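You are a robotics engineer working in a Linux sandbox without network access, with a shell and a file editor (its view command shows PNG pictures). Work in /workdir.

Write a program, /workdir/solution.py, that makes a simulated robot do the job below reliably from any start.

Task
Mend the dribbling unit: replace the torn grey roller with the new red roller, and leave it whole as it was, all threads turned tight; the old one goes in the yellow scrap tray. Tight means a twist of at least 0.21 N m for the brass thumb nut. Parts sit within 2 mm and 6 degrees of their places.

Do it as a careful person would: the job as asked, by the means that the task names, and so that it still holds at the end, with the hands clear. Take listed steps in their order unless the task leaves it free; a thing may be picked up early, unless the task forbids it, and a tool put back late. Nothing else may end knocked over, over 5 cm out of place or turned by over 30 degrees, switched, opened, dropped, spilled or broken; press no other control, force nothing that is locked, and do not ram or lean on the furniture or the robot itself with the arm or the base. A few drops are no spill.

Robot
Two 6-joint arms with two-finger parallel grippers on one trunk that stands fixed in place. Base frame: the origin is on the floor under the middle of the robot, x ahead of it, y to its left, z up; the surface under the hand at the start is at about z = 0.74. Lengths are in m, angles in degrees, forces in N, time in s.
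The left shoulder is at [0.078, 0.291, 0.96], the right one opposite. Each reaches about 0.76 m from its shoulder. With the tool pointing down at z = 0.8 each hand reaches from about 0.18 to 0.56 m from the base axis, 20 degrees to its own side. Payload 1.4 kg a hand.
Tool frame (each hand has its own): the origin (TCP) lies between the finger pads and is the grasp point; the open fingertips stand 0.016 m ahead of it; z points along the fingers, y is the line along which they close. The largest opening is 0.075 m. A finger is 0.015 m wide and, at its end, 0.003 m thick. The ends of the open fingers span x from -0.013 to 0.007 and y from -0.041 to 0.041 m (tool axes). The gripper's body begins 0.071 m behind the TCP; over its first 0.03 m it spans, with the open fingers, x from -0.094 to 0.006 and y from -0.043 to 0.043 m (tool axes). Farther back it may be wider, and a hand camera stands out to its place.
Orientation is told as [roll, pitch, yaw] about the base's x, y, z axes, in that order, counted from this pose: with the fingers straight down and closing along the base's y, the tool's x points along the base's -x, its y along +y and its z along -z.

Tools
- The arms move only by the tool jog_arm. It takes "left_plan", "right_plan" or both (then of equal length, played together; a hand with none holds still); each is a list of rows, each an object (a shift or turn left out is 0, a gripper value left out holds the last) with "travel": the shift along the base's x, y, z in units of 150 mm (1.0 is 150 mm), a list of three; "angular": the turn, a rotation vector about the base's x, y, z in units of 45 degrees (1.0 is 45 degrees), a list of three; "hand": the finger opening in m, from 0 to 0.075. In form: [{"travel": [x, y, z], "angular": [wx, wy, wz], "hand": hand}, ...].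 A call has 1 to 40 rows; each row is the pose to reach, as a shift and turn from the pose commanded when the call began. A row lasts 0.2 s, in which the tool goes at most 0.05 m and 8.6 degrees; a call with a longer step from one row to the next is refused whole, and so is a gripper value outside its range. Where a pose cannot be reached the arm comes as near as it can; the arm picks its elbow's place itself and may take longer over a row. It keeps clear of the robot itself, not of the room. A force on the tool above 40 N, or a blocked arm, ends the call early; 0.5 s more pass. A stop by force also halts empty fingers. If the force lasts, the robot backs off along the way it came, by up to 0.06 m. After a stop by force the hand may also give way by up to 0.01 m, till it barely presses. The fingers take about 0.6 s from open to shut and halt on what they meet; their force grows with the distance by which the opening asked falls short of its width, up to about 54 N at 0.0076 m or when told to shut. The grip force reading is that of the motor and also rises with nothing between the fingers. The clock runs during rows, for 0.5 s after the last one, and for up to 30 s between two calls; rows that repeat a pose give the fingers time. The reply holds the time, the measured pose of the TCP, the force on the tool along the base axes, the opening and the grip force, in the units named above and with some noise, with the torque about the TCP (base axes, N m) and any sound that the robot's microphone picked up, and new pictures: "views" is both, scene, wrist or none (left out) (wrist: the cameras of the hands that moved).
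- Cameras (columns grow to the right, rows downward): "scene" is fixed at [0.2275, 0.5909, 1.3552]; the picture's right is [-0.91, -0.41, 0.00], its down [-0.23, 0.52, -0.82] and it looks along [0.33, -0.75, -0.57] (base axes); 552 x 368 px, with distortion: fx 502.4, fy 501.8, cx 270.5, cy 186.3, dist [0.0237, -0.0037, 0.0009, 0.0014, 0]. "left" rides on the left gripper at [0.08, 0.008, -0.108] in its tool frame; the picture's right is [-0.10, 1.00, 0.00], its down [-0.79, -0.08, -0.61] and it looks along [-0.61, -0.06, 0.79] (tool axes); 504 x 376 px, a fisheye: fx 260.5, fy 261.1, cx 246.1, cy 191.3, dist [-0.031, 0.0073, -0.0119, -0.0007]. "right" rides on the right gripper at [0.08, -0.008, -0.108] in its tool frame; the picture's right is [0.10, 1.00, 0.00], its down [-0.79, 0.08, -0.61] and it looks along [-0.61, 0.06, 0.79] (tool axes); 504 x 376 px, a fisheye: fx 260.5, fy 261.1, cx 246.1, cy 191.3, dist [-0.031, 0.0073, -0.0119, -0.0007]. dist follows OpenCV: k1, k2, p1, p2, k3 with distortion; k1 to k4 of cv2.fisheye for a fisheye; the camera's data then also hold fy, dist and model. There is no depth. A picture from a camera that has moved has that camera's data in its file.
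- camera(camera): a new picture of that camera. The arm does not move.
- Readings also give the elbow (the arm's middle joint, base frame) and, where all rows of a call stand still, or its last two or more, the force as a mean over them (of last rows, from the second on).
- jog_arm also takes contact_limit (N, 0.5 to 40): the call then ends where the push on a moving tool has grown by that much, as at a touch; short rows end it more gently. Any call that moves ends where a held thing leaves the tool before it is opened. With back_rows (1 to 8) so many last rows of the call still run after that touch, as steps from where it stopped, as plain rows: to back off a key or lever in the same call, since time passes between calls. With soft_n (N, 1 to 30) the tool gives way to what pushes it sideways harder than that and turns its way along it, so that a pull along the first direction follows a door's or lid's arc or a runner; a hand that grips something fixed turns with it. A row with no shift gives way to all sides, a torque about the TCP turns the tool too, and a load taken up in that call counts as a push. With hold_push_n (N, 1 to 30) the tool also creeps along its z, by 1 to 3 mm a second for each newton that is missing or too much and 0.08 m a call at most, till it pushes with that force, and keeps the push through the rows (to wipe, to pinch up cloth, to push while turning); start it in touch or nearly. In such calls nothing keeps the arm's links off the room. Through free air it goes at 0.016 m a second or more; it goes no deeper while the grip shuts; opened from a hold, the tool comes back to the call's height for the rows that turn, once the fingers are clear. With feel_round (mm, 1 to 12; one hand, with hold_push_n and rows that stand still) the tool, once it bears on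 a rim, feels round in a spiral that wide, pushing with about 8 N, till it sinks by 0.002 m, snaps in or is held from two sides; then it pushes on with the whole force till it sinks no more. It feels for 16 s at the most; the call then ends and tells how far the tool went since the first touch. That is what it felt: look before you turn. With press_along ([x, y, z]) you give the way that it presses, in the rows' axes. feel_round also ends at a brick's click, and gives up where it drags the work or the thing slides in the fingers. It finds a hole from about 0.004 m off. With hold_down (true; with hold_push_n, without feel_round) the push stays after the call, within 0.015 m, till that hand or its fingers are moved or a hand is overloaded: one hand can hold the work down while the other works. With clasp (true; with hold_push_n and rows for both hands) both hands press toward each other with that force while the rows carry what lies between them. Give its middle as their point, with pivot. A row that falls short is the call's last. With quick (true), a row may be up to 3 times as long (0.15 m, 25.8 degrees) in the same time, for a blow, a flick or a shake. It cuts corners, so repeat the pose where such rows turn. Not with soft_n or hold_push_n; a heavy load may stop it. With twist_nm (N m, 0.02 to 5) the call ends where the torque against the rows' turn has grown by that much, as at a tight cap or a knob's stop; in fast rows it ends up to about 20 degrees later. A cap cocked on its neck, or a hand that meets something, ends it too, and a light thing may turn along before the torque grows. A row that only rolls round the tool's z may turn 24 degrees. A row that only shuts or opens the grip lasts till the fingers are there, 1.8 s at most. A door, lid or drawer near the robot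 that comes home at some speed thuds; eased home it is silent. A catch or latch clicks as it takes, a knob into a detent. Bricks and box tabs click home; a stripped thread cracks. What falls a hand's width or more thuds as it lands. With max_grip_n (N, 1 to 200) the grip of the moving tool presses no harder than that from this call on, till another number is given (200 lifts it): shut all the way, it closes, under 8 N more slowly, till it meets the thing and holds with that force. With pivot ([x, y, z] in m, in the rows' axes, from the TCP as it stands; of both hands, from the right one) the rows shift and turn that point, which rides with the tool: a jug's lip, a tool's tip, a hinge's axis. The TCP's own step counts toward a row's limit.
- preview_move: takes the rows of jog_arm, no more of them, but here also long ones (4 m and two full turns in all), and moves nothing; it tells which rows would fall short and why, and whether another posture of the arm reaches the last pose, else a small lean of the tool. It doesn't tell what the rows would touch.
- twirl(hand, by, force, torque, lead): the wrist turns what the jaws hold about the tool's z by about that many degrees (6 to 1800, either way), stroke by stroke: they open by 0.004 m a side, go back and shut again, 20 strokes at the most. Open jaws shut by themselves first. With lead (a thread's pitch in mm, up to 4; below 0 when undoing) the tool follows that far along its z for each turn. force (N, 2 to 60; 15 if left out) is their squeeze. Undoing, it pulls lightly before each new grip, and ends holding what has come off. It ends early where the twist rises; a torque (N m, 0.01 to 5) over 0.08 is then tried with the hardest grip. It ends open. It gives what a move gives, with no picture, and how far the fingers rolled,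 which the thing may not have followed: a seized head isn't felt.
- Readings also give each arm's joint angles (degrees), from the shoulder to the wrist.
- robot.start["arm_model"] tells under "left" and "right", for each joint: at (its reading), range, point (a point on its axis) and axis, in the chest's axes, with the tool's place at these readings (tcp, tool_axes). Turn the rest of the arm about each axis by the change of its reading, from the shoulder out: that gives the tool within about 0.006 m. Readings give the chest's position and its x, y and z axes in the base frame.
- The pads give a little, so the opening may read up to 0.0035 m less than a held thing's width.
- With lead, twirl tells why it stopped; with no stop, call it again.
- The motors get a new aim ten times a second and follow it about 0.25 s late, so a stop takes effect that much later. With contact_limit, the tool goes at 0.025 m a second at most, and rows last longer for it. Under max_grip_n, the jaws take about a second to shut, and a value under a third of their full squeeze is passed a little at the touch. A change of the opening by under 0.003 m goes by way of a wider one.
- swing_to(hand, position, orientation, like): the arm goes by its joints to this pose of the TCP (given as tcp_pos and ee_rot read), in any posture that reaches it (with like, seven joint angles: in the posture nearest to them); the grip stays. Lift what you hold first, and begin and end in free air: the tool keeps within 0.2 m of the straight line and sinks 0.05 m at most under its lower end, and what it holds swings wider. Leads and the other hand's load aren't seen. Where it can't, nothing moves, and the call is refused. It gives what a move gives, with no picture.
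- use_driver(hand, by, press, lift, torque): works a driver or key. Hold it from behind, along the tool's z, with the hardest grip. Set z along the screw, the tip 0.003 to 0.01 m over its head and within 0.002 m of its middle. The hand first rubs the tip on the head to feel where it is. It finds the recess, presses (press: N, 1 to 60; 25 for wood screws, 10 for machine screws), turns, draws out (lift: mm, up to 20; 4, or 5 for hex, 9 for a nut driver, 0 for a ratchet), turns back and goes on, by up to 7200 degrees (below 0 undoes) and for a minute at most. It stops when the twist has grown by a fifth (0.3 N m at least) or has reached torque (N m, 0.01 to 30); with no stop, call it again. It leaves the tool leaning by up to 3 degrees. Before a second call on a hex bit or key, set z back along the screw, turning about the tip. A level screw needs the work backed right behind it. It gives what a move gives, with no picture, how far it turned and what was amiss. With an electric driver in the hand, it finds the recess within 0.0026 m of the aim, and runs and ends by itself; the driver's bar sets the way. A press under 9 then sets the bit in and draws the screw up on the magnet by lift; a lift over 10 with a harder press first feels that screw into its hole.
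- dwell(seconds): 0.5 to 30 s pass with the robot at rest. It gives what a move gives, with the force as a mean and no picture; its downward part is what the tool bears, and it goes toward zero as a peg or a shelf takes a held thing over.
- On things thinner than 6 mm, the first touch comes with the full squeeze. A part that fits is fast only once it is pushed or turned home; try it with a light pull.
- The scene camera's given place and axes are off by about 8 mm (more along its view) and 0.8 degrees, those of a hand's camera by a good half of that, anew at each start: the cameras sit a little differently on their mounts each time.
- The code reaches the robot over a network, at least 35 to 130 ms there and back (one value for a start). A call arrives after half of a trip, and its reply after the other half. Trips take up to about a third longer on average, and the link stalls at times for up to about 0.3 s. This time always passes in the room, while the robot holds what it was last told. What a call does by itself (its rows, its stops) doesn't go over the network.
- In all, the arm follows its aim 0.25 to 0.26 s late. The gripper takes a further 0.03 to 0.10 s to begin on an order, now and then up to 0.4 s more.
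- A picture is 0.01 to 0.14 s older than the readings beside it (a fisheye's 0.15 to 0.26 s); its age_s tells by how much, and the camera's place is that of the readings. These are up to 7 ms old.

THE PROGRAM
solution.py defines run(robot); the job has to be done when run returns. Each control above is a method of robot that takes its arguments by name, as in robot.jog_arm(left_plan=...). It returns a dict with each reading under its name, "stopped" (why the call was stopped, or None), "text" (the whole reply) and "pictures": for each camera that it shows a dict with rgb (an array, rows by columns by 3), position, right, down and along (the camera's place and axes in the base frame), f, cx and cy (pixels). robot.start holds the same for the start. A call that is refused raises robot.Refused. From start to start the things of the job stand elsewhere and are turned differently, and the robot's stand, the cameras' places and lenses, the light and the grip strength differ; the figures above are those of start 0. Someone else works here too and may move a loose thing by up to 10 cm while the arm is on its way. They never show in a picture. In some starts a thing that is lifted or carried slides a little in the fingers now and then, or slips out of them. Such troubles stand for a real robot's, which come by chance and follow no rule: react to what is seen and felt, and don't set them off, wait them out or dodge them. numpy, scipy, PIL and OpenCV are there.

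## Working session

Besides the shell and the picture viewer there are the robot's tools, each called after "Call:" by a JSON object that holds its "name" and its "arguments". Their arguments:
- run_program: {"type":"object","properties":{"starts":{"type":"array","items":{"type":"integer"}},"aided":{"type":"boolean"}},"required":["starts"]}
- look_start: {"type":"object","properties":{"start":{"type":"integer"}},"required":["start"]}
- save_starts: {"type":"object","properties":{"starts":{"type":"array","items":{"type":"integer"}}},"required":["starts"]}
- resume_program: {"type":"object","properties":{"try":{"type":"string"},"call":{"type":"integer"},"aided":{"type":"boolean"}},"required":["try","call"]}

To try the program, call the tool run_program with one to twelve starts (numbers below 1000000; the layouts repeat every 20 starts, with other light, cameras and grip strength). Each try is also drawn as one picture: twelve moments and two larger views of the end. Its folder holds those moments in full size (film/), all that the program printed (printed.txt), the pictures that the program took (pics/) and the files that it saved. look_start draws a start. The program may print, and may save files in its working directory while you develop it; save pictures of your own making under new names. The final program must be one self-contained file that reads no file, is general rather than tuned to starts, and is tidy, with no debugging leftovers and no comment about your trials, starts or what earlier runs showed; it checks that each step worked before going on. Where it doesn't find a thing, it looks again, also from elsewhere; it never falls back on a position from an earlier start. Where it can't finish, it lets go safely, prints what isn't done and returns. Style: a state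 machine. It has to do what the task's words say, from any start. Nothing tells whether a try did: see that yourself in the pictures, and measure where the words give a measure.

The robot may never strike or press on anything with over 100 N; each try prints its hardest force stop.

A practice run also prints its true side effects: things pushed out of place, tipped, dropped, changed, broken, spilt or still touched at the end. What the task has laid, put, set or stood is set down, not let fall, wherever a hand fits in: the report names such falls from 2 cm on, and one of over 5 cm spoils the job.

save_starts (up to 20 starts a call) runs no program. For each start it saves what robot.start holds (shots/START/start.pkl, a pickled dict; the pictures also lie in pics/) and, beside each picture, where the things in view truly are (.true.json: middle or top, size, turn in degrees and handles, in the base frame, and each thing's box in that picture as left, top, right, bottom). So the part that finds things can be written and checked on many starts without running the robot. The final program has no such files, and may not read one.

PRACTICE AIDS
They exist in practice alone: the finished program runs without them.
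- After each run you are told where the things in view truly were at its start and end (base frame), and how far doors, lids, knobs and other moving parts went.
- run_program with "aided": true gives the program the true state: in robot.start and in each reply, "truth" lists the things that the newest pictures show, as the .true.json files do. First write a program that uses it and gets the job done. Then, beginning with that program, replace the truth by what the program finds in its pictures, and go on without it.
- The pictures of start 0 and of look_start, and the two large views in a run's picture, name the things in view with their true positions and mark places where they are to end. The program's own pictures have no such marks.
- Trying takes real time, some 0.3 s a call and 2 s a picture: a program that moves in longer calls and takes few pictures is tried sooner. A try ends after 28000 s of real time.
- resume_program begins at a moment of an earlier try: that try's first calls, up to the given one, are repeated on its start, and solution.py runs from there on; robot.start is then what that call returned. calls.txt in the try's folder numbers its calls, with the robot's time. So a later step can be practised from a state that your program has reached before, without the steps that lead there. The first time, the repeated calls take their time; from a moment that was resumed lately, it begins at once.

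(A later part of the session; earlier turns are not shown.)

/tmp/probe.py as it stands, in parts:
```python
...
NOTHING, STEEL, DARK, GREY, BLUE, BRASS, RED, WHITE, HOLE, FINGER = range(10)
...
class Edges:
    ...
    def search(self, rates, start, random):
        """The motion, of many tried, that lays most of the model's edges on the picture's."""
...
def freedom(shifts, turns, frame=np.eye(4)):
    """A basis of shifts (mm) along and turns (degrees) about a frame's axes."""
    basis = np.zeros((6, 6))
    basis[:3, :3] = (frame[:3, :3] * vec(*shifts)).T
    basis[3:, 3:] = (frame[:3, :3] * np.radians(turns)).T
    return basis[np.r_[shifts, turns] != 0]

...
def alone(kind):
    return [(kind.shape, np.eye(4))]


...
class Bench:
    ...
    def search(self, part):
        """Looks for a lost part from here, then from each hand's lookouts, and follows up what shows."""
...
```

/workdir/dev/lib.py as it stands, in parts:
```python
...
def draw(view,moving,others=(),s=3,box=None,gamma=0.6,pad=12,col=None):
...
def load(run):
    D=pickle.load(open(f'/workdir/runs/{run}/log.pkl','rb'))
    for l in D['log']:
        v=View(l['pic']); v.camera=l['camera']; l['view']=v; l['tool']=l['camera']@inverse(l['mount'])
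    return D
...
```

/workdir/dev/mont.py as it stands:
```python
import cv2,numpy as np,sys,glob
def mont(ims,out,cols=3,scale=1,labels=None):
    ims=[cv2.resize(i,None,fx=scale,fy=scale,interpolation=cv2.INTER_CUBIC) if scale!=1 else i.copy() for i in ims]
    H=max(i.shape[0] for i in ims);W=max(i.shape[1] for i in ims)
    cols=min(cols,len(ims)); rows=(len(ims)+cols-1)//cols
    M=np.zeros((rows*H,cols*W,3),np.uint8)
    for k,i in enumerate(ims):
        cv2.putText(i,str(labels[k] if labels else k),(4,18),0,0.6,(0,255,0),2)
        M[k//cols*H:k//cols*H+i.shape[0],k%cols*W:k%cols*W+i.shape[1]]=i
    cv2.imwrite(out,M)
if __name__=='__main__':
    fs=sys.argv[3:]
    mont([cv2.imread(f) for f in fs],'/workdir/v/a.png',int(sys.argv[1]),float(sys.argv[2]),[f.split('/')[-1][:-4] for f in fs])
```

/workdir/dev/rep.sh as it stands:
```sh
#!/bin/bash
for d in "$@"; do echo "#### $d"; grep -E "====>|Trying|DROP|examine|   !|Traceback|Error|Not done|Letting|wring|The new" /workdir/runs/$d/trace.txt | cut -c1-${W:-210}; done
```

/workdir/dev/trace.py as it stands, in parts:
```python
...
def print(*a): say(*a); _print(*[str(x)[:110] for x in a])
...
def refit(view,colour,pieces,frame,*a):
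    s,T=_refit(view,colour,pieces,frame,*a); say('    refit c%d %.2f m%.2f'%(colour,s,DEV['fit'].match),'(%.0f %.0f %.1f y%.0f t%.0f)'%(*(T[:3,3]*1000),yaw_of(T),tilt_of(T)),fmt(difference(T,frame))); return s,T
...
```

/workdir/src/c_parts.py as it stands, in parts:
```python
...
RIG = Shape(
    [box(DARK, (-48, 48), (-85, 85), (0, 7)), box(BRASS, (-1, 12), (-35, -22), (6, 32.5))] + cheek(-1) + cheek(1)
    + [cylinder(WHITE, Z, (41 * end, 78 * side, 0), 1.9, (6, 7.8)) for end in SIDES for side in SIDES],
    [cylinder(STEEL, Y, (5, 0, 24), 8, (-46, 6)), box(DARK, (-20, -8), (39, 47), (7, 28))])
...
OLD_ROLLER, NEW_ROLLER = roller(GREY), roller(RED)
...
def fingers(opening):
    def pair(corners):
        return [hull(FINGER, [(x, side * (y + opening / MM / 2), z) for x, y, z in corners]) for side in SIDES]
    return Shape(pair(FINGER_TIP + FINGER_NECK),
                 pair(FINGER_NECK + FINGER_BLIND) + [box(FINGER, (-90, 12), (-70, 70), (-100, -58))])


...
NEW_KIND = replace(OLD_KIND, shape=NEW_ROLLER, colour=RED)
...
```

```bash
cd /workdir; W=190 dev/rep.sh 036_start100 036_start109 036_start113 036_start116 036_start119 | grep -v "wring" | head -150; cat dev/trace.py | head -150
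```

```text
#### 036_start100
   0| ==========> SURVEY 0s
  29| ==========> REMOVE_NUT 137s
 117| ==========> REMOVE_NUT 380s
 206| ==========> REMOVE_BRIDGE 600s
 229| ==========> SCRAP_OLD 656s
 253| ==========> FIT_NEW 726s
 270| Trying to fit the new roller: the new red roller does not show between the fingers
 270| ==========> RECOVER 774s
 285| ==========> FIT_NEW 817s
 311| ==========> FIT_BRIDGE 870s
 350| ==========> FIT_NUT 962s
 376| ==========> FIT_NUT 1019s
 445|    ! jog_arm ['stopped in row 10 (left hand): the torque grew by the amount asked; the commanded pose is now the measured one']
 455| ==========> FIT_NUT 1259s
 489| ==========> FIT_NUT 1330s
 558|    ! jog_arm ['stopped in row 3 (left hand): the torque grew by the amount asked; the commanded pose is now the measured one']
 567| ==========> INSPECT 1576s
 581| The new roller is in, both thumb nuts are tight and the torn roller lies in the tray.
#### 036_start109
   0| ==========> SURVEY 0s
  29| ==========> REMOVE_NUT 147s
 118| ==========> REMOVE_NUT 386s
 206| ==========> REMOVE_BRIDGE 594s
 229| ==========> SCRAP_OLD 658s
 253| ==========> FIT_NEW 736s
 288| ==========> FIT_BRIDGE 816s
 291| Trying to put the bridge back: the blue clamp bridge is no longer where it was seen
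 291| ==========> RECOVER 825s
 301|   examine True [462.6 -61.6 740.6] (377 -87 742.1 y20 t1) [340 -84 751] y-73 t0 27s
 301| ==========> FIT_BRIDGE 859s
 336|    ! jog_arm ['stopped in row 5 (left hand): it sank and bears again, or is held from two sides; the commanded pose is now the measured one']
 341| ==========> FIT_NUT 960s
 372|    ! jog_arm ['stopped in row 5 (left hand): it sank and bears again, or is held from two sides; the commanded pose is now the measured one']
 377| ==========> FIT_NUT 1049s
 446|    ! jog_arm ['stopped in row 9 (left hand): the torque grew by the amount asked; the commanded pose is now the measured one']
 457| ==========> FIT_NUT 1267s
 487| ==========> FIT_NUT 1332s
 553|    ! jog_arm ['stopped in row 13 (left hand): the torque grew by the amount asked; the commanded pose is now the measured one']
 586| ==========> INSPECT 1601s
 600| The new roller is in, both thumb nuts are tight and the torn roller lies in the tray.
#### 036_start113
   0| ==========> SURVEY 1s
  29| ==========> REMOVE_NUT 138s
 117| ==========> REMOVE_NUT 381s
 206| ==========> REMOVE_BRIDGE 580s
 229| ==========> SCRAP_OLD 640s
 253| ==========> FIT_NEW 707s
 280| ==========> FIT_BRIDGE 771s
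 283| Trying to put the bridge back: the blue clamp bridge is no longer where it was seen
 283| ==========> RECOVER 779s
 293|   examine True [364.0 -88.8 740.0] (352 -90 741.1 y1 t0) [322 -82 751] y-91 t0 45s
 293| ==========> FIT_BRIDGE 831s
 338| ==========> FIT_NUT 965s
 377| ==========> FIT_NUT 1041s
 446|    ! jog_arm ['stopped in row 3 (left hand): the torque grew by the amount asked; the commanded pose is now the measured one']
 458| ==========> FIT_NUT 1262s
 497| ==========> FIT_NUT 1345s
 563|    ! jog_arm ['stopped in row 11 (left hand): the torque grew by the amount asked; the commanded pose is now the measured one']
 576| ==========> INSPECT 1580s
 590| The new roller is in, both thumb nuts are tight and the torn roller lies in the tray.
#### 036_start116
   0| ==========> SURVEY 0s
  29| ==========> REMOVE_NUT 128s
 117| ==========> REMOVE_NUT 356s
 206| ==========> REMOVE_BRIDGE 579s
 229| ==========> SCRAP_OLD 629s
 242|    ! jog_arm ['stopped in row 6 (right hand): the held thing left the tool; the commanded pose is now the measured one']
 243| Trying to put the torn roller in the tray: stopped in row 6 (right hand): the held thing left the tool; the commanded pose is now the measured one
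 243| ==========> RECOVER 672s
 254|   examine True [479.3 60.7 792.2] (471 58 778.6 y1 t14) [467  61 780] y-90 t37 32s
 254| ==========> SCRAP_OLD 709s
 278| ==========> FIT_NEW 783s
 305| ==========> FIT_BRIDGE 844s
 335| ==========> FIT_NUT 916s
 370|    ! jog_arm ['stopped in row 5 (left hand): it sank and bears again, or is held from two sides; the commanded pose is now the measured one']
 375| ==========> FIT_NUT 1001s
 444|    ! jog_arm ['stopped in row 3 (left hand): the torque grew by the amount asked; the commanded pose is now the measured one']
 458| ==========> FIT_NUT 1241s
 488| ==========> FIT_NUT 1305s
 557|    ! jog_arm ['stopped in row 5 (left hand): the torque grew by the amount asked; the commanded pose is now the measured one']
 569| ==========> INSPECT 1556s
 583| The new roller is in, both thumb nuts are tight and the torn roller lies in the tray.
#### 036_start119
   0| ==========> SURVEY 1s
  29| ==========> REMOVE_NUT 133s
 118| ==========> REMOVE_NUT 381s
 206| ==========> REMOVE_BRIDGE 579s
 229| ==========> SCRAP_OLD 639s
 241| Trying to put the torn roller in the tray: the torn grey roller does not get to its place as it is held
 241| ==========> RECOVER 678s
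 256| ==========> SCRAP_OLD 721s
 279| ==========> FIT_NEW 772s
 303| ==========> FIT_NEW 829s
 330| ==========> FIT_BRIDGE 883s
 368| ==========> FIT_NUT 963s
 399| ==========> FIT_NUT 1022s
 453|    ! jog_arm ['stopped in row 8 (left hand): the torque grew by the amount asked; the commanded pose is now the measured one']
 478|    ! jog_arm ['stopped in row 6 (left hand): the torque grew by the amount asked; the commanded pose is now the measured one']
 486| ==========> FIT_NUT 1240s
 521|    ! jog_arm ['stopped in row 5 (left hand): it sank and bears again, or is held from two sides; the commanded pose is now the measured one']
 526| ==========> FIT_NUT 1329s
 592|    ! jog_arm ['stopped in row 11 (left hand): the torque grew by the amount asked; the commanded pose is now the measured one']
 604| ==========> INSPECT 1545s
 618| The new roller is in, both thumb nuts are tight and the torn roller lies in the tray.

import pickle,time,traceback,os
np.set_printoptions(precision=2,suppress=True,linewidth=200,formatter={'float':lambda x:'%.1f'%x})
LOG=[];DEV={'calls':0}
def fmt(tw): return np.r_[tw[:3]*1000,np.degrees(tw[3:])]
def pz(T): return 'None' if T is None else '(%.0f %.0f %.1f y%.0f t%.0f)'%(*(T[:3,3]*1000),yaw_of(T),np.degrees(np.arccos(min(abs(T[2,2]),1))) if T[2,2]<-0.5 and DEV.get('tool',1) else tilt_of(T))
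_print=print
def say(*a):
    if 'f' not in DEV: DEV['f']=open('trace.txt','w')
    _print('%4d|'%DEV['calls'],*a,flush=True,file=DEV['f'])
def print(*a): say(*a); _print(*[str(x)[:110] for x in a])
def truths(name):
    return ' '.join('%s y%.0f t%.0f'%((np.array(t['centre'])*1000).round().astype(int),t['yaw'],t.get('tilt',-1)) for t in DEV.get('truth') or [] if t['name']==name and 'centre' in t)
class Spy:
    def __init__(s,r): s.r=r; s.start=r.start; s.Refused=r.Refused
    def __getattr__(s,k):
        if k.startswith('__'): raise AttributeError(k)
        def f(**kw):
            DEV['calls']+=1; rep=getattr(s.r,k)(**kw)
            if rep.get('truth'): DEV['truth']=rep['truth']
            extra=[l for l in rep['text'].split('\n') if l.startswith(('stopped','left hand','right hand','sound','the mic','heard')) or 'sound' in l or 'microphone' in l]
            if extra: say('   !',k,extra)
            if k=='jog_arm': DEV.setdefault('tw',[]).append('%.0f'%(100*rep[DEV['job'].bench.hand.name+'_torque'][2]))
            if k=='camera': DEV['pic']=rep['pictures'][kw['camera']]
            return rep
        return f
_th=Spanner.take_hold
def take_hold(self,y): DEV['tw']=[]; _th(self,y)
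Spanner.take_hold=take_hold
def flush():
    if LOG and 'view' in LOG[-1]: LOG[-1]['camera']=LOG[-1].pop('view').camera
_look=Hand.look
def look(self):
    flush(); view=_look(self); b=DEV['job'].bench
    LOG.append(dict(hand=self.name,call=DEV['calls'],pic=DEV['pic'],read=self.read,angles=self.angles,opening=self.opening,mount=self.mount,truth=DEV.get('truth'),camera=view.camera,view=view,unit=b.unit,frames=[p.frame for p in b.parts],lost=[p.lost for p in b.parts],seated=[p.seated for p in b.parts],held=b.parts.index(b.held) if b.held else None,hold=b.hold))
    return view
Hand.look=look
_learn=Hand.learn
def learn(self,T):
    f=DEV.get('fit'); say('    learn',self.name[0],'%.2f n%.0f'%(f.match,f.count),fmt(difference(T,self.pose))); _learn(self,T)
Hand.learn=learn
_Fit=Fit.__init__
def fit_init(self,*a,**k): _Fit(self,*a,**k); DEV['fit']=self
Fit.__init__=fit_init
_refit=refit
def refit(view,colour,pieces,frame,*a):
    s,T=_refit(view,colour,pieces,frame,*a); say('    refit c%d %.2f m%.2f'%(colour,s,DEV['fit'].match),'(%.0f %.0f %.1f y%.0f t%.0f)'%(*(T[:3,3]*1000),yaw_of(T),tilt_of(T)),fmt(difference(T,frame))); return s,T
def wrap_method(cls,name,after=None):
    old=getattr(cls,name)
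    def f(self,*a,**k):
        t0=time.time()
        try: r=old(self,*a,**k)
        except Exception as e:
            if not isinstance(e,Trouble): say(traceback.format_exc())
            raise
        say(' ',name,after(self,r,*a) if after else '','%.0fs'%(time.time()-t0)); return r
    setattr(cls,name,f)
def hs(h): return '%s %s lag %s o%.1f F%s Tz%.2f'%(h.name[0],pz(h.pose),fmt(difference(h.pose,h.goal))[:3],h.opening*1000,h.force,h.torque[2])
wrap_method(Bench,'travel',lambda s,r,*a:hs(s.hand))
wrap_method(Bench,'examine',lambda s,r,p,x:'%s %s %s %s'%(r,x*1000,pz(p.frame),truths(p.name)))
wrap_method(Hand,'creep',lambda s,r,*a:hs(s))
wrap_method(Hand,'press',lambda s,r,*a:hs(s))
wrap_method(Hand,'rise',lambda s,r,*a:hs(s))
wrap_method(Porter,'lift',lambda s,r,p,g,h:p.name+' w%.0f s%.1f '%(g.width*1000,g.slant)+truths(p.name))
wrap_method(Porter,'choose',lambda s,r,*a:pz(r))
wrap_method(Porter,'merits',lambda s,r,*a:str(r.max(axis=(1,2),initial=-np.inf).round(0).tolist()))
wrap_method(Porter,'align',lambda s,r,p,h:str(np.array(s.miss(p))*1000)+truths(s.held.name))
wrap_method(Porter,'lower',lambda s,r,p,x:str(np.array(s.miss(p))*1000)+truths(s.held.name))
wrap_method(Porter,'release',lambda s,r,*a:' | '.join(truths(p.name) for p in s.parts[1:5]))
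wrap_method(Spanner,'__init__',lambda s,r,*a:'%s %d %d'%(s.hand.name,s.low,s.high))
wrap_method(Spanner,'stroke',lambda s,r,*a:'%.0f %s h%.1f %s %s'%(r[0]*360,'STOP' if r[1] else '',s.height*1000,hs(s.hand),truths(s.nut.name)))
wrap_method(Spanner,'comes_off',lambda s,r,*a:str(r))
wrap_method(Spanner,'wring',lambda s,r,*a:'%.2f %s %s %s'%(r,' '.join(DEV.pop('tw',[])[-17:]),hs(s.hand),truths(s.nut.name)))
def snapshot(job):
    b=job.bench
    return dict(job={k:(v.name if isinstance(v,State) else v) for k,v in vars(job).items() if k in ('state','task','surveyed')},unit=b.unit,table=vars(b.table),hand=b.hands.index(b.hand),held=b.parts.index(b.held) if b.held else None,hold=b.hold,grasp=b.grasp and vars(b.grasp),
        parts=[{k:v for k,v in vars(p).items() if k!='kind'} for p in b.parts],
        hands=[dict({k:v for k,v in vars(h).items() if k not in ('robot','nominal','linkage','reply')},zero=h.linkage.zero) for h in b.hands])
def restore(job,robot,path):
    S=pickle.load(open(path,'rb')); b=job.bench
    for k,v in S['job'].items(): setattr(job,k,State[v] if isinstance(v,str) else v)
    b.unit,b.hold,b.hand=S['unit'],S['hold'],b.hands[S['hand']]; vars(b.table).update(S['table']); b.grasp=Grasp(**S['grasp']) if S.get('grasp') else NUT_GRASP; b.held=None if S['held'] is None else b.parts[S['held']]
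    for p,d in zip(b.parts,S['parts']): vars(p).update(d)
    for h,d in zip(b.hands,S['hands']):
        z=d.pop('zero'); vars(h).update(d); h.nominal=Linkage(*h.model); h.linkage=Linkage(*h.model); h.linkage.zero=z
    r=robot.dwell(seconds=0.5)
    for h in b.hands: h.note(r)
_step=Job.step
def step(self):
    if self.surveyed: pickle.dump(snapshot(self),open('ck_%03d_%s.pkl'%(DEV['calls'],self.state.name),'wb'))
    say('==========>',self.state.name,'%.0fs'%(time.time()-DEV['t0'])); _step(self)
Job.step=step
def run(robot):
    DEV['t0']=time.time()
    if 'RESUME' in globals():
        robot.start.setdefault('pictures',{}); S0=pickle.load(open('/workdir/shots/0/start.pkl','rb'))
        spy=Spy(robot); spy.start=S0; job=DEV['job']=Job(spy); restore(job,spy,RESUME); DEV['calls']+=int(os.path.basename(RESUME).split('_')[1])
    else: job=DEV['job']=Job(Spy(robot))
    try: globals().get('main',Job.run)(job)
    finally:
        flush(); import resource; say('maxrss MB',resource.getrusage(resource.RUSAGE_SELF).ru_maxrss//1024,'cpu',time.process_time())
        pickle.dump(dict(log=LOG,table=(job.bench.table.room,job.bench.table.height),start={k:v for k,v in robot.start.items() if k!='pictures'}),open('log.pkl','wb'))
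```

```bash
cd /workdir; awk -F'|' '$1+0>=253 && $1+0<=286' runs/036_start100/trace.txt | cut -c1-200; echo; awk -F'|' '$1+0>=229 && $1+0<=245' runs/036_start119/trace.txt | cut -c1-200
```

```text
 253|     learn r 0.52 n105 [2.0 -1.9 -5.9 2.4 -0.6 -0.4]
 253|     refit c3 0.27 m0.30 (495 -194 750.0 y-1 t1) [0.4 -1.1 -5.0 2.1 -0.0 -0.5]
 253|   release [387 108 747] y128 t0 [388 -10 747] y120 t0 | [400 223 751] y-90 t0 | [ 497 -189  757] y-91 t11 | [611 -29 753] y-150 t8 9s
 253| ==========> FIT_NEW 726s
 253|   merits [-inf, 11.0] 0s
 253|   merits [14.0, 15.0] 1s
 254|   travel r (587 -45 805.2 y29 t35) lag [-0.6 -0.6 -0.1] o41.9 F[0.2 -0.1 1.3] Tz0.02 4s
 256|     learn r 0.61 n227 [0.5 2.7 2.2 0.0 0.1 0.2]
 256|     refit c6 0.51 m0.55 (612 -32 753.0 y-60 t1) [1.4 -0.9 -0.0 -0.3 0.5 0.1]
 256|     refit c6 0.51 m0.55 (611 -33 753.0 y-61 t1) [-0.1 -0.1 0.1 -0.1 0.1 -0.0]
 256|     refit c6 0.29 m0.44 (612 -32 753.0 y119 t1) [0.2 0.1 0.0 -0.1 0.1 -0.2]
 257|   creep r (588 -46 776.6 y30 t34) lag [-1.3 -1.6 -2.0] o41.9 F[0.6 1.0 0.4] Tz-0.05 3s
 259|     learn r 0.65 n210 [-0.1 2.6 -0.9 0.2 -0.2 0.2]
 259|     refit c6 0.47 m0.50 (612 -31 752.6 y-60 t0) [0.5 1.1 -0.3 0.2 -0.4 0.2]
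 260|   creep r (589 -44 761.1 y30 t35) lag [-0.7 -0.8 -0.7] o41.9 F[-0.2 0.2 2.0] Tz-0.05 2s
 264|     learn r 0.64 n221 [0.5 -2.3 -1.7 -0.2 0.2 -0.3]
 264|     refit c6 0.43 m0.48 (611 -32 779.4 y-60 t1) [-0.5 0.6 -0.8 0.0 -0.0 0.6]
 264|   lift new red roller w25 s0.0 [611 -30 780] y-150 t7 6s
 264|   choose (476 49 778.0 y-0 t17) 0s
 265|   travel r (469 23 829.4 y90 t38) lag [-3.7 -0.6 -2.4] o24.6 F[-1.5 -0.9 1.2] Tz0.02 6s
 267|     learn r 0.57 n267 [-3.1 0.4 -0.1 0.1 -0.1 0.3]
 267|     refit c6 0.33 m0.40 (471 51 820.0 y1 t17) [0.0 1.9 -0.3 0.3 -0.0 0.3]
 268|   creep r (473 19 816.6 y89 t38) lag [-2.1 -2.2 -3.1] o24.6 F[-3.8 -2.4 0.5] Tz0.01 3s
 270|     learn r 0.56 n256 [-0.2 0.6 -0.1 0.0 0.0 0.2]
 270|     refit c6 0.32 m0.42 (476 49 807.1 y-1 t17) [0.0 1.3 -0.2 0.3 -0.0 -0.0]
 270|     refit c6 0.32 m0.42 (476 49 806.9 y-1 t17) [0.0 1.8 -0.4 0.4 -0.0 -0.0]
 270| Trying to fit the new roller: the new red roller does not show between the fingers
 270| ==========> RECOVER 774s
 273|     learn r 0.56 n263 [-0.5 -0.9 -1.0 -0.1 0.1 -0.1]
 273|     refit c6 0.40 m0.46 (477 48 843.9 y-1 t17) [-0.2 -0.2 -0.0 -0.1 0.0 -0.2]
 273|   choose (325 49 753.0 y-0 t0) 1s
 273|   choose (325 49 753.0 y-0 t0) 1s
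 274|   travel r (324 20 796.8 y90 t34) lag [-1.0 -1.2 -0.8] o24.6 F[0.2 -0.3 -2.2] Tz-0.01 7s
 276|     learn r 0.66 n244 [0.2 -3.1 -0.3 -0.5 0.1 -0.3]
 276|     refit c6 0.44 m0.50 (324 44 786.8 y-1 t1) [-0.0 -0.8 0.2 -0.1 -0.0 -0.1]
 277|   creep r (324 21 771.1 y90 t34) lag [-1.8 -2.1 -1.9] o24.6 F[-0.6 -0.7 1.3] Tz0.00 3s
 279|     learn r 0.70 n237 [0.5 -0.6 0.1 -0.0 -0.2 -0.1]
 279|     refit c6 0.41 m0.47 (325 48 761.7 y-0 t0) [0.1 0.5 -0.2 0.2 -0.0 0.2]
 280|   press r (324 21 761.6 y90 t35) lag [-2.4 -2.1 -11.6] o24.6 F[-0.8 -2.0 9.2] Tz0.01 3s
 281|   lower [1.0 -0.1][326  46 753] y-90 t8 4s
 285|     learn r 0.66 n239 [0.1 0.2 0.0 -0.0 -0.0 -0.1]
 285|     refit c6 0.49 m0.53 (325 48 753.2 y-1 t1) [-0.4 -0.0 -0.0 -0.8 -0.0 -0.7]
 285|   release [387 108 747] y128 t0 [388 -10 747] y120 t0 | [400 223 751] y-90 t0 | [ 497 -189  757] y-91 t11 | [326  46 753] y-90 t9 8s
 285| ==========> FIT_NEW 817s
 285|   merits [16.0, 16.0] 0s
 285|   merits [14.0, 15.0] 1s
 286|   travel r (325 60 805.7 y89 t32) lag [-0.2 0.4 0.2] o41.6 F[-2.0 -2.3 0.0] Tz0.05 2s

 229|     learn l 0.64 n171 [-1.3 -0.2 -2.0 0.6 -0.3 0.1]
 229|     refit c4 0.82 m0.84 (367 -18 740.6 y30 t0) [-0.3 -1.6 0.5 -0.5 0.2 0.1]
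 229|   release [390 170 747] y112 t0 [396  48 747] y109 t0 | [330 -12 751] y-66 t0 | [476 100 778] y-90 t0 | [519 303 756] y-154 t8 7s
 229| ==========> SCRAP_OLD 639s
 229|   merits [14.0, 12.0] 1s
 229|   merits [11.0, 16.0] 5s
 230|   travel l (240 361 971.9 y-0 t5) lag [-0.1 0.8 1.8] o62.0 F[-2.2 -1.4 -2.3] Tz0.01 7s
 231|   travel r (488 113 830.7 y95 t30) lag [0.2 0.2 0.1] o40.8 F[-4.8 -6.3 0.1] Tz-0.02 5s
 233|     learn r 0.56 n336 [1.6 -3.8 -3.0 -0.5 -0.8 -0.3]
 233|     refit c3 0.44 m0.45 (491 101 777.4 y5 t17) [0.1 0.1 -0.6 -0.6 -0.1 -0.1]
 234|   creep r (489 114 805.9 y95 t30) lag [1.6 1.3 3.1] o40.8 F[0.1 0.4 1.8] Tz-0.01 2s
 236|     learn r 0.57 n337 [-0.3 0.6 0.4 -0.0 0.0 0.2]
 236|     refit c3 0.40 m0.41 (491 100 777.6 y5 t17) [-0.1 -0.2 0.2 -0.1 -0.0 -0.0]
 237|   creep r (485 112 780.5 y95 t29) lag [-1.3 0.4 -1.5] o40.8 F[-3.9 -6.4 0.5] Tz0.05 2s
 241|     learn r 0.68 n248 [-0.1 -0.5 -1.9 -0.2 0.2 -0.0]
 241|     refit c3 0.47 m0.47 (487 98 805.2 y5 t16) [-1.0 0.1 1.2 0.1 0.0 -0.1]
 241|   lift torn grey roller w25 s0.0 [472  98 804] y-90 t1 6s
 241|   choose None 0s
 241| Trying to put the torn roller in the tray: the torn grey roller does not get to its place as it is held
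 241| ==========> RECOVER 678s
 244|     learn r 0.68 n204 [-0.7 0.9 -0.1 -0.1 -0.1 -0.1]
 244|     refit c3 0.57 m0.58 (487 99 851.4 y5 t16) [-0.1 0.1 -0.1 -0.1 -0.0 0.1]
 244|   choose (355 132 753.0 y30 t0) 0s
 244|   choose (355 132 753.0 y30 t0) 0s
 245|   travel r (347 142 790.9 y120 t25) lag [-2.1 -0.7 -0.2] o25.2 F[-0.1 -0.6 1.5] Tz-0.06 5s
```

```bash
cd /workdir; for d in runs/036_start*; do echo "## $d"; sed -n '/INSPECT/,$p' $d/trace.txt | grep -E "refit" | awk '{printf "%s %s | ", $3,$4}'; echo; done
```

```text
## runs/036_start100
c5 0.63 | c5 0.59 | c5 0.52 | c5 0.59 | c4 0.57 | c4 0.63 | c6 0.53 | c6 0.64 | c3 0.40 | c3 0.35 | 
## runs/036_start102
c5 0.68 | c5 0.58 | c5 0.50 | c5 0.57 | c4 0.57 | c4 0.71 | c6 0.54 | c6 0.59 | c3 0.35 | c3 0.33 | 
## runs/036_start108
c5 0.58 | c5 0.52 | c5 0.47 | c5 0.52 | c4 0.56 | c4 0.54 | c6 0.55 | c6 0.57 | c3 0.31 | c3 0.37 | 
## runs/036_start109
c5 0.62 | c5 0.50 | c5 0.49 | c5 0.47 | c4 0.57 | c4 0.55 | c6 0.55 | c6 0.67 | c3 0.42 | c3 0.35 | 
## runs/036_start110
c5 0.60 | c5 0.64 | c5 0.60 | c5 0.65 | c4 0.71 | c4 0.62 | c6 0.60 | c6 0.59 | c3 0.41 | c3 0.43 | 
## runs/036_start112
c5 0.50 | c5 0.53 | c5 0.42 | c5 0.52 | c4 0.55 | c4 0.69 | c6 0.53 | c6 0.59 | c3 0.38 | c3 0.28 | 
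## runs/036_start113
c5 0.58 | c5 0.60 | c5 0.46 | c5 0.54 | c4 0.59 | c4 0.61 | c6 0.53 | c6 0.62 | c3 0.39 | c3 0.46 | 
## runs/036_start116
c5 0.57 | c5 0.53 | c5 0.54 | c5 0.48 | c4 0.56 | c4 0.64 | c6 0.44 | c6 0.58 | c3 0.36 | c3 0.33 | 
## runs/036_start118
c5 0.55 | c5 0.54 | c5 0.44 | c5 0.51 | c4 0.54 | c4 0.63 | c6 0.51 | c6 0.59 | c3 0.35 | c3 0.38 | 
## runs/036_start119
c5 0.65 | c5 0.61 | c5 0.66 | c5 0.54 | c4 0.61 | c4 0.65 | c6 0.52 | c6 0.59 | c3 0.30 | c3 0.36 | 
```

```bash
cd /workdir; cat > /tmp/st.py <<'E'
import glob,re,os
for d in sorted(glob.glob('/workdir/runs/02[3-9]_*')+glob.glob('/workdir/runs/03*')):
    f=d+'/trace.txt'
    if not os.path.exists(f): f=d+'/printed.txt'
    if not os.path.exists(f): continue
    held=None; out={}
    for l in open(f):
        m=re.search(r'\|\s+lift (\w+ \w+)',l)
        if m: held=m.group(1)
        if re.search(r'\|\s+(release|lower)|RECOVER',l): held=None
        m=re.search(r'refit c(\d) ([\d.]+)',l)
        if m and held and {'new red':'6','blue clamp':'4','brass thumb':'5','torn grey':'3'}[held]==m.group(1): out.setdefault(held[:4],[]).append(float(m.group(2)))
    print(os.path.basename(d),{k:sorted(v)[:4] for k,v in out.items()})
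E
python3 /tmp/st.py
```

```text
023_start4 {'bras': [0.51, 0.53, 0.56, 0.58], 'blue': [0.63, 0.63, 0.64, 0.65], 'torn': [0.21, 0.21, 0.48], 'new ': [0.4, 0.43, 0.44, 0.46]}
023_start6 {'bras': [0.54, 0.57, 0.6, 0.61], 'blue': [0.7, 0.71, 0.72, 0.73], 'torn': [0.34, 0.45], 'new ': [0.49, 0.49, 0.49, 0.5]}
024_start4 {'bras': [0.04, 0.06, 0.07, 0.07]}
025_start4 {}
026_start4 {}
027_start5 {'bras': [0.51, 0.51, 0.54, 0.54], 'new ': [0.44, 0.45, 0.5, 0.5], 'blue': [0.69, 0.7, 0.71]}
027_start7 {'bras': [0.54, 0.56, 0.57, 0.57], 'blue': [0.68, 0.69, 0.7, 0.71], 'torn': [0.21, 0.21, 0.41], 'new ': [0.44, 0.46, 0.46, 0.48]}
028_start10 {'bras': [0.58, 0.64], 'blue': [0.61, 0.73, 0.74], 'torn': [0.3, 0.3, 0.47], 'new ': [0.43, 0.43, 0.46, 0.47]}
028_start12 {'bras': [0.45, 0.53, 0.56, 0.58], 'torn': [0.3, 0.3, 0.56], 'new ': [0.43, 0.44, 0.45, 0.49], 'blue': [0.73, 0.73, 0.74]}
028_start18 {'bras': [0.57, 0.61, 0.63, 0.63], 'new ': [0.46, 0.47, 0.5], 'blue': [0.65, 0.68, 0.68, 0.69]}
028_start19 {'bras': [0.58, 0.59, 0.61, 0.66], 'new ': [0.4, 0.44, 0.46, 0.47], 'blue': [0.66, 0.67, 0.68]}
029_start1 {'bras': [0.51, 0.52, 0.53, 0.53], 'blue': [0.64, 0.64, 0.65, 0.68]}
029_start11 {'bras': [0.6, 0.65, 0.67, 0.7], 'blue': [0.75, 0.75]}
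029_start14 {'bras': [0.6, 0.63, 0.63, 0.66], 'torn': [0.28, 0.28, 0.46]}
029_start15 {'bras': [0.54, 0.54, 0.56, 0.56], 'blue': [0.67, 0.73], 'new ': [0.41, 0.42, 0.44, 0.45]}
029_start17 {'bras': [0.6, 0.63, 0.68, 0.68], 'torn': [0.3, 0.3, 0.46], 'new ': [0.51, 0.51, 0.52], 'blue': [0.74, 0.74, 0.74]}
029_start3 {'bras': [0.57, 0.57, 0.59, 0.6], 'blue': [0.71, 0.72], 'torn': [0.32, 0.32, 0.47], 'new ': [0.44, 0.44, 0.46, 0.47]}
030_start11 {}
031_start3 {}
032_start4 {}
032_start6 {}
032_start9 {}
033_start12 {}
033_start4 {}
033_start6 {}
033_start9 {}
034_start11 {}
034_start6 {}
034_start9 {}
035_start11 {'new ': [0.44, 0.45, 0.46, 0.46]}
035_start15 {'new ': [0.04, 0.05, 0.07, 0.28]}
035_start18 {'new ': [0.42, 0.44, 0.51, 0.52]}
036_start100 {'bras': [0.49, 0.56, 0.58, 0.6], 'blue': [0.68, 0.7, 0.7, 0.71], 'torn': [0.17, 0.17, 0.47], 'new ': [0.32, 0.32, 0.33, 0.4]}
036_start102 {'bras': [0.64, 0.65, 0.66, 0.67], 'blue': [0.72, 0.76, 0.76, 0.77], 'torn': [0.29, 0.3, 0.51], 'new ': [0.46, 0.47, 0.47, 0.48]}
036_start108 {'bras': [0.57, 0.6, 0.6, 0.61], 'blue': [0.65, 0.68, 0.68, 0.69], 'torn': [0.19, 0.2, 0.47], 'new ': [0.43, 0.43, 0.44, 0.45]}
036_start109 {'bras': [0.59, 0.6, 0.6, 0.61], 'blue': [0.65, 0.65, 0.65, 0.66], 'torn': [0.26, 0.26, 0.48], 'new ': [0.46, 0.47, 0.48, 0.48]}
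036_start110 {'bras': [0.65, 0.65, 0.65, 0.67], 'blue': [0.65, 0.67, 0.69, 0.69], 'torn': [0.34, 0.47], 'new ': [0.48, 0.48, 0.49, 0.5]}
036_start112 {'bras': [0.56, 0.61, 0.63, 0.65], 'blue': [0.72, 0.73, 0.74, 0.74], 'torn': [0.31, 0.31, 0.55], 'new ': [0.45, 0.45, 0.46, 0.47]}
036_start113 {'bras': [0.54, 0.59, 0.63, 0.63], 'blue': [0.66, 0.69, 0.78, 0.78], 'torn': [0.3, 0.3, 0.52], 'new ': [0.46, 0.48, 0.48]}
036_start116 {'bras': [0.49, 0.6, 0.6, 0.6], 'blue': [0.66, 0.7, 0.73, 0.75], 'torn': [0.31, 0.31, 0.42], 'new ': [0.47, 0.47, 0.53]}
036_start118 {'bras': [0.57, 0.57, 0.57, 0.58], 'blue': [0.69, 0.69, 0.69, 0.69], 'torn': [0.28, 0.28, 0.48], 'new ': [0.45, 0.46, 0.49]}
036_start119 {'bras': [0.61, 0.64, 0.65, 0.67], 'blue': [0.72, 0.72, 0.72, 0.73], 'torn': [0.34, 0.45], 'new ': [0.45, 0.46, 0.48, 0.51]}
```

```bash
cd /workdir; sed -n 1,80p dev/lib.py; ls runs/036_start100 | head -40
```

```text
import glob,pickle,sys
for _f in sorted(glob.glob('/workdir/src/[a-y]_*.py')): exec(compile(open(_f).read(),_f,'exec'))
from mont import mont
np.set_printoptions(precision=2,suppress=True,linewidth=200)
def draw(view,moving,others=(),s=3,box=None,gamma=0.6,pad=12,col=None):
    im=(255*np.clip(view.rgb[:,:,::-1]/255.,0,1)**gamma).astype(np.uint8)
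    e=Edges(view,list(moving),list(others),3)
    if box is None:
        if len(e.pixels)==0: box=(0,0,504,376)
        else:
            lo=np.maximum(e.pixels.min(0)-pad,0).astype(int);hi=(e.pixels.max(0)+pad).astype(int); box=(*lo,*hi)
    x0,y0,x1,y1=box
    c=cv2.resize(im[y0:y1,x0:x1],None,fx=s,fy=s,interpolation=cv2.INTER_CUBIC)
    if len(e.pixels):
      pl,w=e.nearest(np.zeros(len(e.pixels)),0.8)
      for p,ww in zip(e.pixels,w):
        q=((p-[x0,y0]+.5)*s-.5)*16
        cv2.circle(c,(int(q[0]),int(q[1])),14,col or ((0,255,0) if ww>0.3 else (0,0,255)),-1,cv2.LINE_AA,4)
    return c
def load(run):
    D=pickle.load(open(f'/workdir/runs/{run}/log.pkl','rb'))
    for l in D['log']:
        v=View(l['pic']); v.camera=l['camera']; l['view']=v; l['tool']=l['camera']@inverse(l['mount'])
    return D
def ortho(view,origin,u,v,ur,vr,s=8,gamma=0.7,step=5):
    us=np.arange(ur[0],ur[1],1/s); vs=np.arange(vr[0],vr[1],1/s)
    P=origin+us[None,:,None]*u*MM+vs[:,None,None]*v*MM
    px=view.project(P).astype(np.float32)
    im=cv2.remap((255*np.clip(view.rgb[:,:,::-1]/255.,0,1)**gamma).astype(np.uint8),px[...,0],px[...,1],cv2.INTER_CUBIC)
    for a in range(int(np.ceil(ur[0]/step))*step,int(ur[1]),step):
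        x=int((a-ur[0])*s); cv2.line(im,(x,im.shape[0]-8),(x,im.shape[0]),(0,255,255),1)
        if a%(2*step)==0: cv2.putText(im,str(a),(x-10,im.shape[0]-10),0,0.4,(0,255,255),1)
        for b in range(int(np.ceil(vr[0]/step))*step,int(vr[1]),step): cv2.circle(im,(x,int((b-vr[0])*s)),1,(0,0,255),-1)
    for b in range(int(np.ceil(vr[0]/step))*step,int(vr[1]),step):
        if b%(2*step)==0: cv2.putText(im,str(b),(2,int((b-vr[0])*s)+4),0,0.4,(0,255,255),1)
    return im
calls.txt
ck_029_REMOVE_NUT.pkl
ck_117_REMOVE_NUT.pkl
ck_206_REMOVE_BRIDGE.pkl
ck_229_SCRAP_OLD.pkl
ck_253_FIT_NEW.pkl
ck_270_RECOVER.pkl
ck_285_FIT_NEW.pkl
ck_311_FIT_BRIDGE.pkl
ck_350_FIT_NUT.pkl
ck_376_FIT_NUT.pkl
ck_455_FIT_NUT.pkl
ck_489_FIT_NUT.pkl
ck_567_INSPECT.pkl
film
film.png
log.pkl
pics
printed.txt
solution.py
trace.txt
```

```bash
cd /workdir/dev; export OMP_NUM_THREADS=1 OPENBLAS_NUM_THREADS=1; cat > /tmp/a.py <<'E'
import sys; sys.path.insert(0,'/workdir/dev')
from lib import *
D=load('036_start100')
ims=[]
for l in D['log']:
    if l['call'] in (264,267,270,273):
        v=l['view']; T=l['tool']@l['hold']
        others=[(RIG,l['unit']),(fingers(l['opening']),l['tool'])]
        s,F=refit(v,RED,alone(NEW_KIND),T,others,freedom((1.5,1,1.5),(1,3,1),l['tool']),(10,5,3,3))
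        print(l['call'],s)
        ims.append(draw(v,[(NEW_ROLLER,F)],others,s=2,box=(90,60,420,330)))
cv2.imwrite('/workdir/v/a.png',np.vstack([np.hstack(ims[:2]),np.hstack(ims[2:])]))
E
python3 /tmp/a.py
```

```text
264 0.4300188390193221
267 0.33152708633729056
270 0.32495620346204074
273 0.4011477614148385
```

View /workdir/v/a.png

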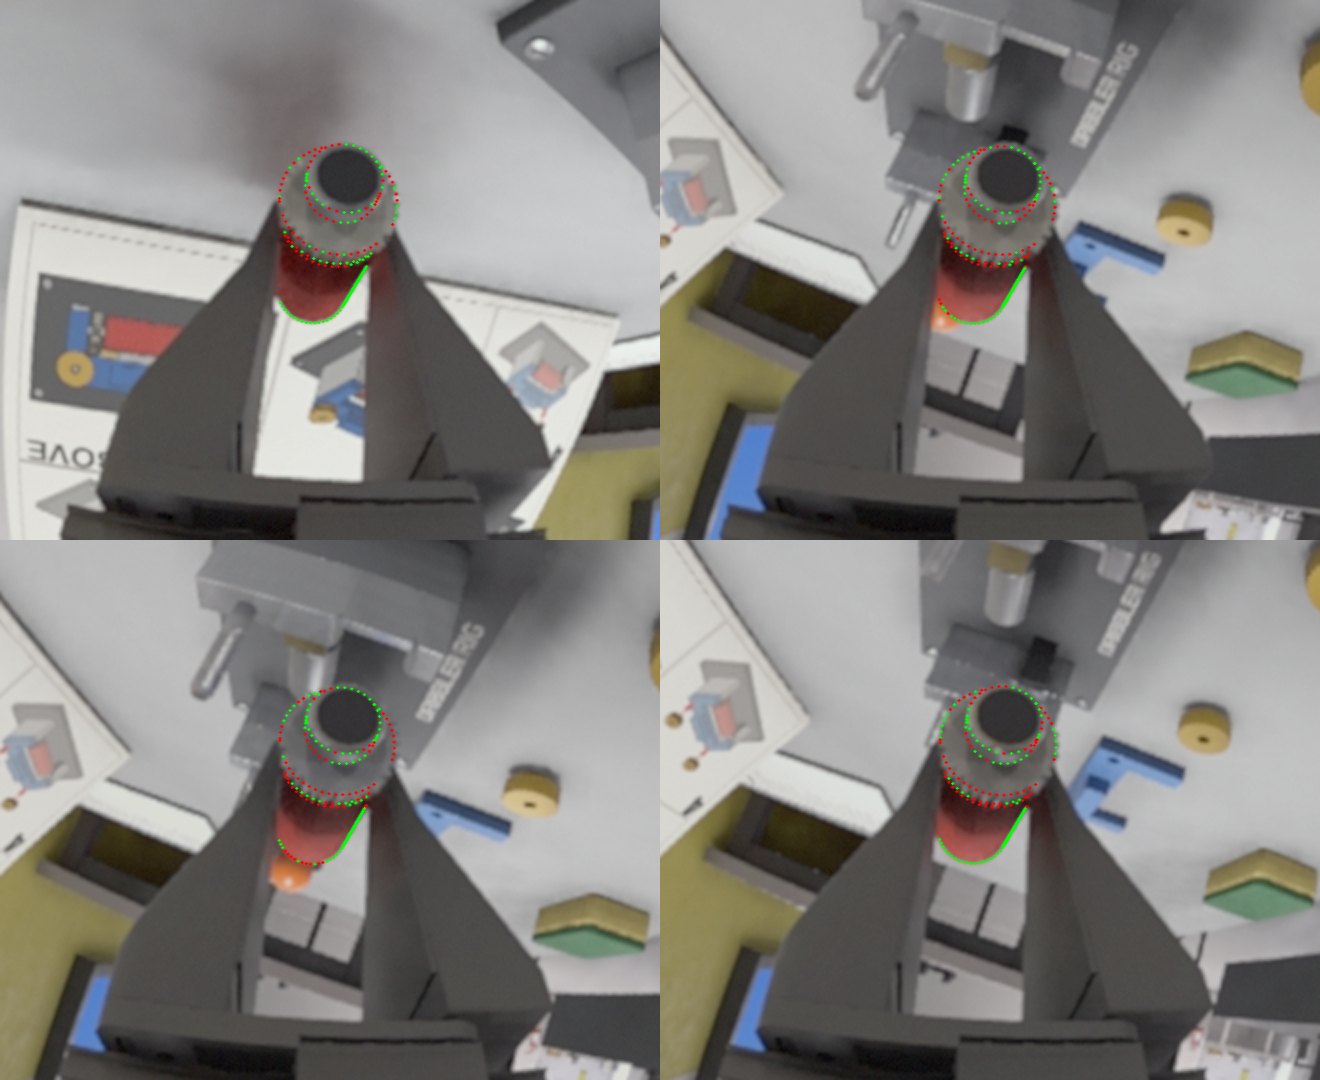

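```bash
cd /workdir/dev; cat drylib.py | head -60; cat exam.py | head -40
```

```text
from s1 import *
cv2.setNumThreads(1)
def pz(T): return '(%.0f %.0f %.0f y%.0f l%.0f)'%(*(T[:3,3]*1000),yaw_of(T),np.degrees(np.arccos(min(abs(T[2,2]),1))))
class R:
    class Refused(Exception): pass
out=[]
def play(self,rows,opening=None,**o):
    self.target=self.angles=rows[-1]; self.rowsum=getattr(self,'rowsum',0)+len(rows)
    if opening is not None: self.opening=max(opening,B.grasp.width-0.001) if B.held else opening
Hand.play=play; Hand.rest=lambda s:None
Bench.look=lambda s,n=False:None; Bench.sight=lambda s,*a:True; Porter.see_hold=lambda s,v,n=0:None; Porter.check_gear=lambda s,v:None; Bench.verify=lambda s,p,x:None; Porter.feel_hold=lambda s:None
Porter.confirm=lambda s,v,p:p
def lower(s,place,seating):
    s.hand.move(place@inverse(s.hold)); out.append('>%s m%.0f'%(pz(s.hand.pose)+' t%.0f'%np.degrees(np.arcsin(s.hand.pose[2,1])),s.merit(s.hand,s.held,s.hand.pose@s.hold,[replace(s.grasp,tool=inverse(s.hold))])[0,0])); return True
Porter.lower=lower
_lift=Porter.lift
def lift(s,part,g,h):
    out.append(('\n   ' if part.kind.rest else '')+'%s %s %s m%.0f'%(part.name[:9],s.hand.name[0],pz(s.hand.pose)+' t%.0f'%np.degrees(np.arcsin(s.hand.pose[2,1])),s.merit(s.hand,part,part.frame,[replace(g,tool=inverse(part.frame)@s.hand.pose)])[0,0])); _lift(s,part,g,h)
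Porter.lift=lift
def unscrew(s):
    s.approach(s.low,s.high); s.hand.move(s.grasp((s.low+2*s.high)/3)); out.append('[%s %d %d]'%(s.hand.name[0],s.low,s.high)); s.bench.lift(s.nut,NUT_GRASP,0.03)
Spanner.unscrew=unscrew
def screw_on(s): s.approach(s.high,s.low); s.hand.rise(0.02); out.append('[%s %d %d]'%(s.hand.name[0],s.low,s.high))
Spanner.screw_on=screw_on

def setup(s):
    global B
    r=R(); r.start=pickle.load(open(f'/workdir/shots/{s}/start.pkl','rb'))
    L=load(runs(s))['log']; Ut,Rt,Tt,cams=pickle.load(open(f'/workdir/v/cams{s}.pkl','rb'))
    job=Job(r); B=job.bench; B.unit=Ut; B.new.lies_at(Rt); B.tray.lies_at(pose([*Tt['centre'][:2],0.74])); job.surveyed=True
    for p in B.nuts+[B.bridge,B.old]: p.frame,p.seated,p.lost=Ut@p.seat,True,False
    for k,l in enumerate(L):
        if k<2: continue
        v=l['view']; tool=l['tool']
        if k in cams: v.camera,tool=cams[k]
        B.table.add(v,B.scene()+[(fingers(0.075),tool)])
    for h in B.hands: h.move(station(h,*PARK))
    return job,B
# offline examine on logged pairs: run, then calls of the second view
from lib import *
import time
D=load(sys.argv[1]); L=D['log']
class R: pass
r=R(); r.start=pickle.load(open('/workdir/shots/0/start.pkl','rb'))
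_cc=cross_check; F=[]
def cross_check(*a):
    s,T=_cc(*a); F.append((s,T)); return s,T
Bench.examine.__globals__['cross_check']=cross_check
for call in map(int,sys.argv[2:]):
    k=[i for i,l in enumerate(L) if l['call']==call][0]; l=L[k]; B=Porter(r); B.unit=l['unit']
    for p,f,lo,se in zip(B.parts,l['frames'],l['lost'],l['seated']): p.frame,p.lost,p.seated=f,lo,se
    part=[p for p in reversed(B.parts) if p.lost][0]
    B.look_closely=lambda pt:[(x['view'],[(fingers(x['opening']),x['tool'])]) for x in L[k-1:k+1]]
    F.clear(); t0=time.time(); pt=l['tool'][:3,3]*[1,1,0]+Z*max(l['tool'][2,3]-0.1,0.74); ok=B.examine(part,pt)
    out=[]
    for s,T in sorted(F,key=lambda x:-x[0]):
        d=(*(T[:3,3]*1000).round().astype(int).tolist(),int(tilt_of(T)))
        if s>0 and all(np.abs(np.subtract(d,e[1])*[1,1,1,.3]).max()>3 for e in out): out.append((round(float(s),2),d))
    print(call,part.name,ok,part.seated,'%.0fs'%(time.time()-t0),out[:4],[((np.array(t['centre'])*1000).round().astype(int).tolist(),t.get('tilt')) for t in l['truth'] or [] if t['name']==part.name])
```

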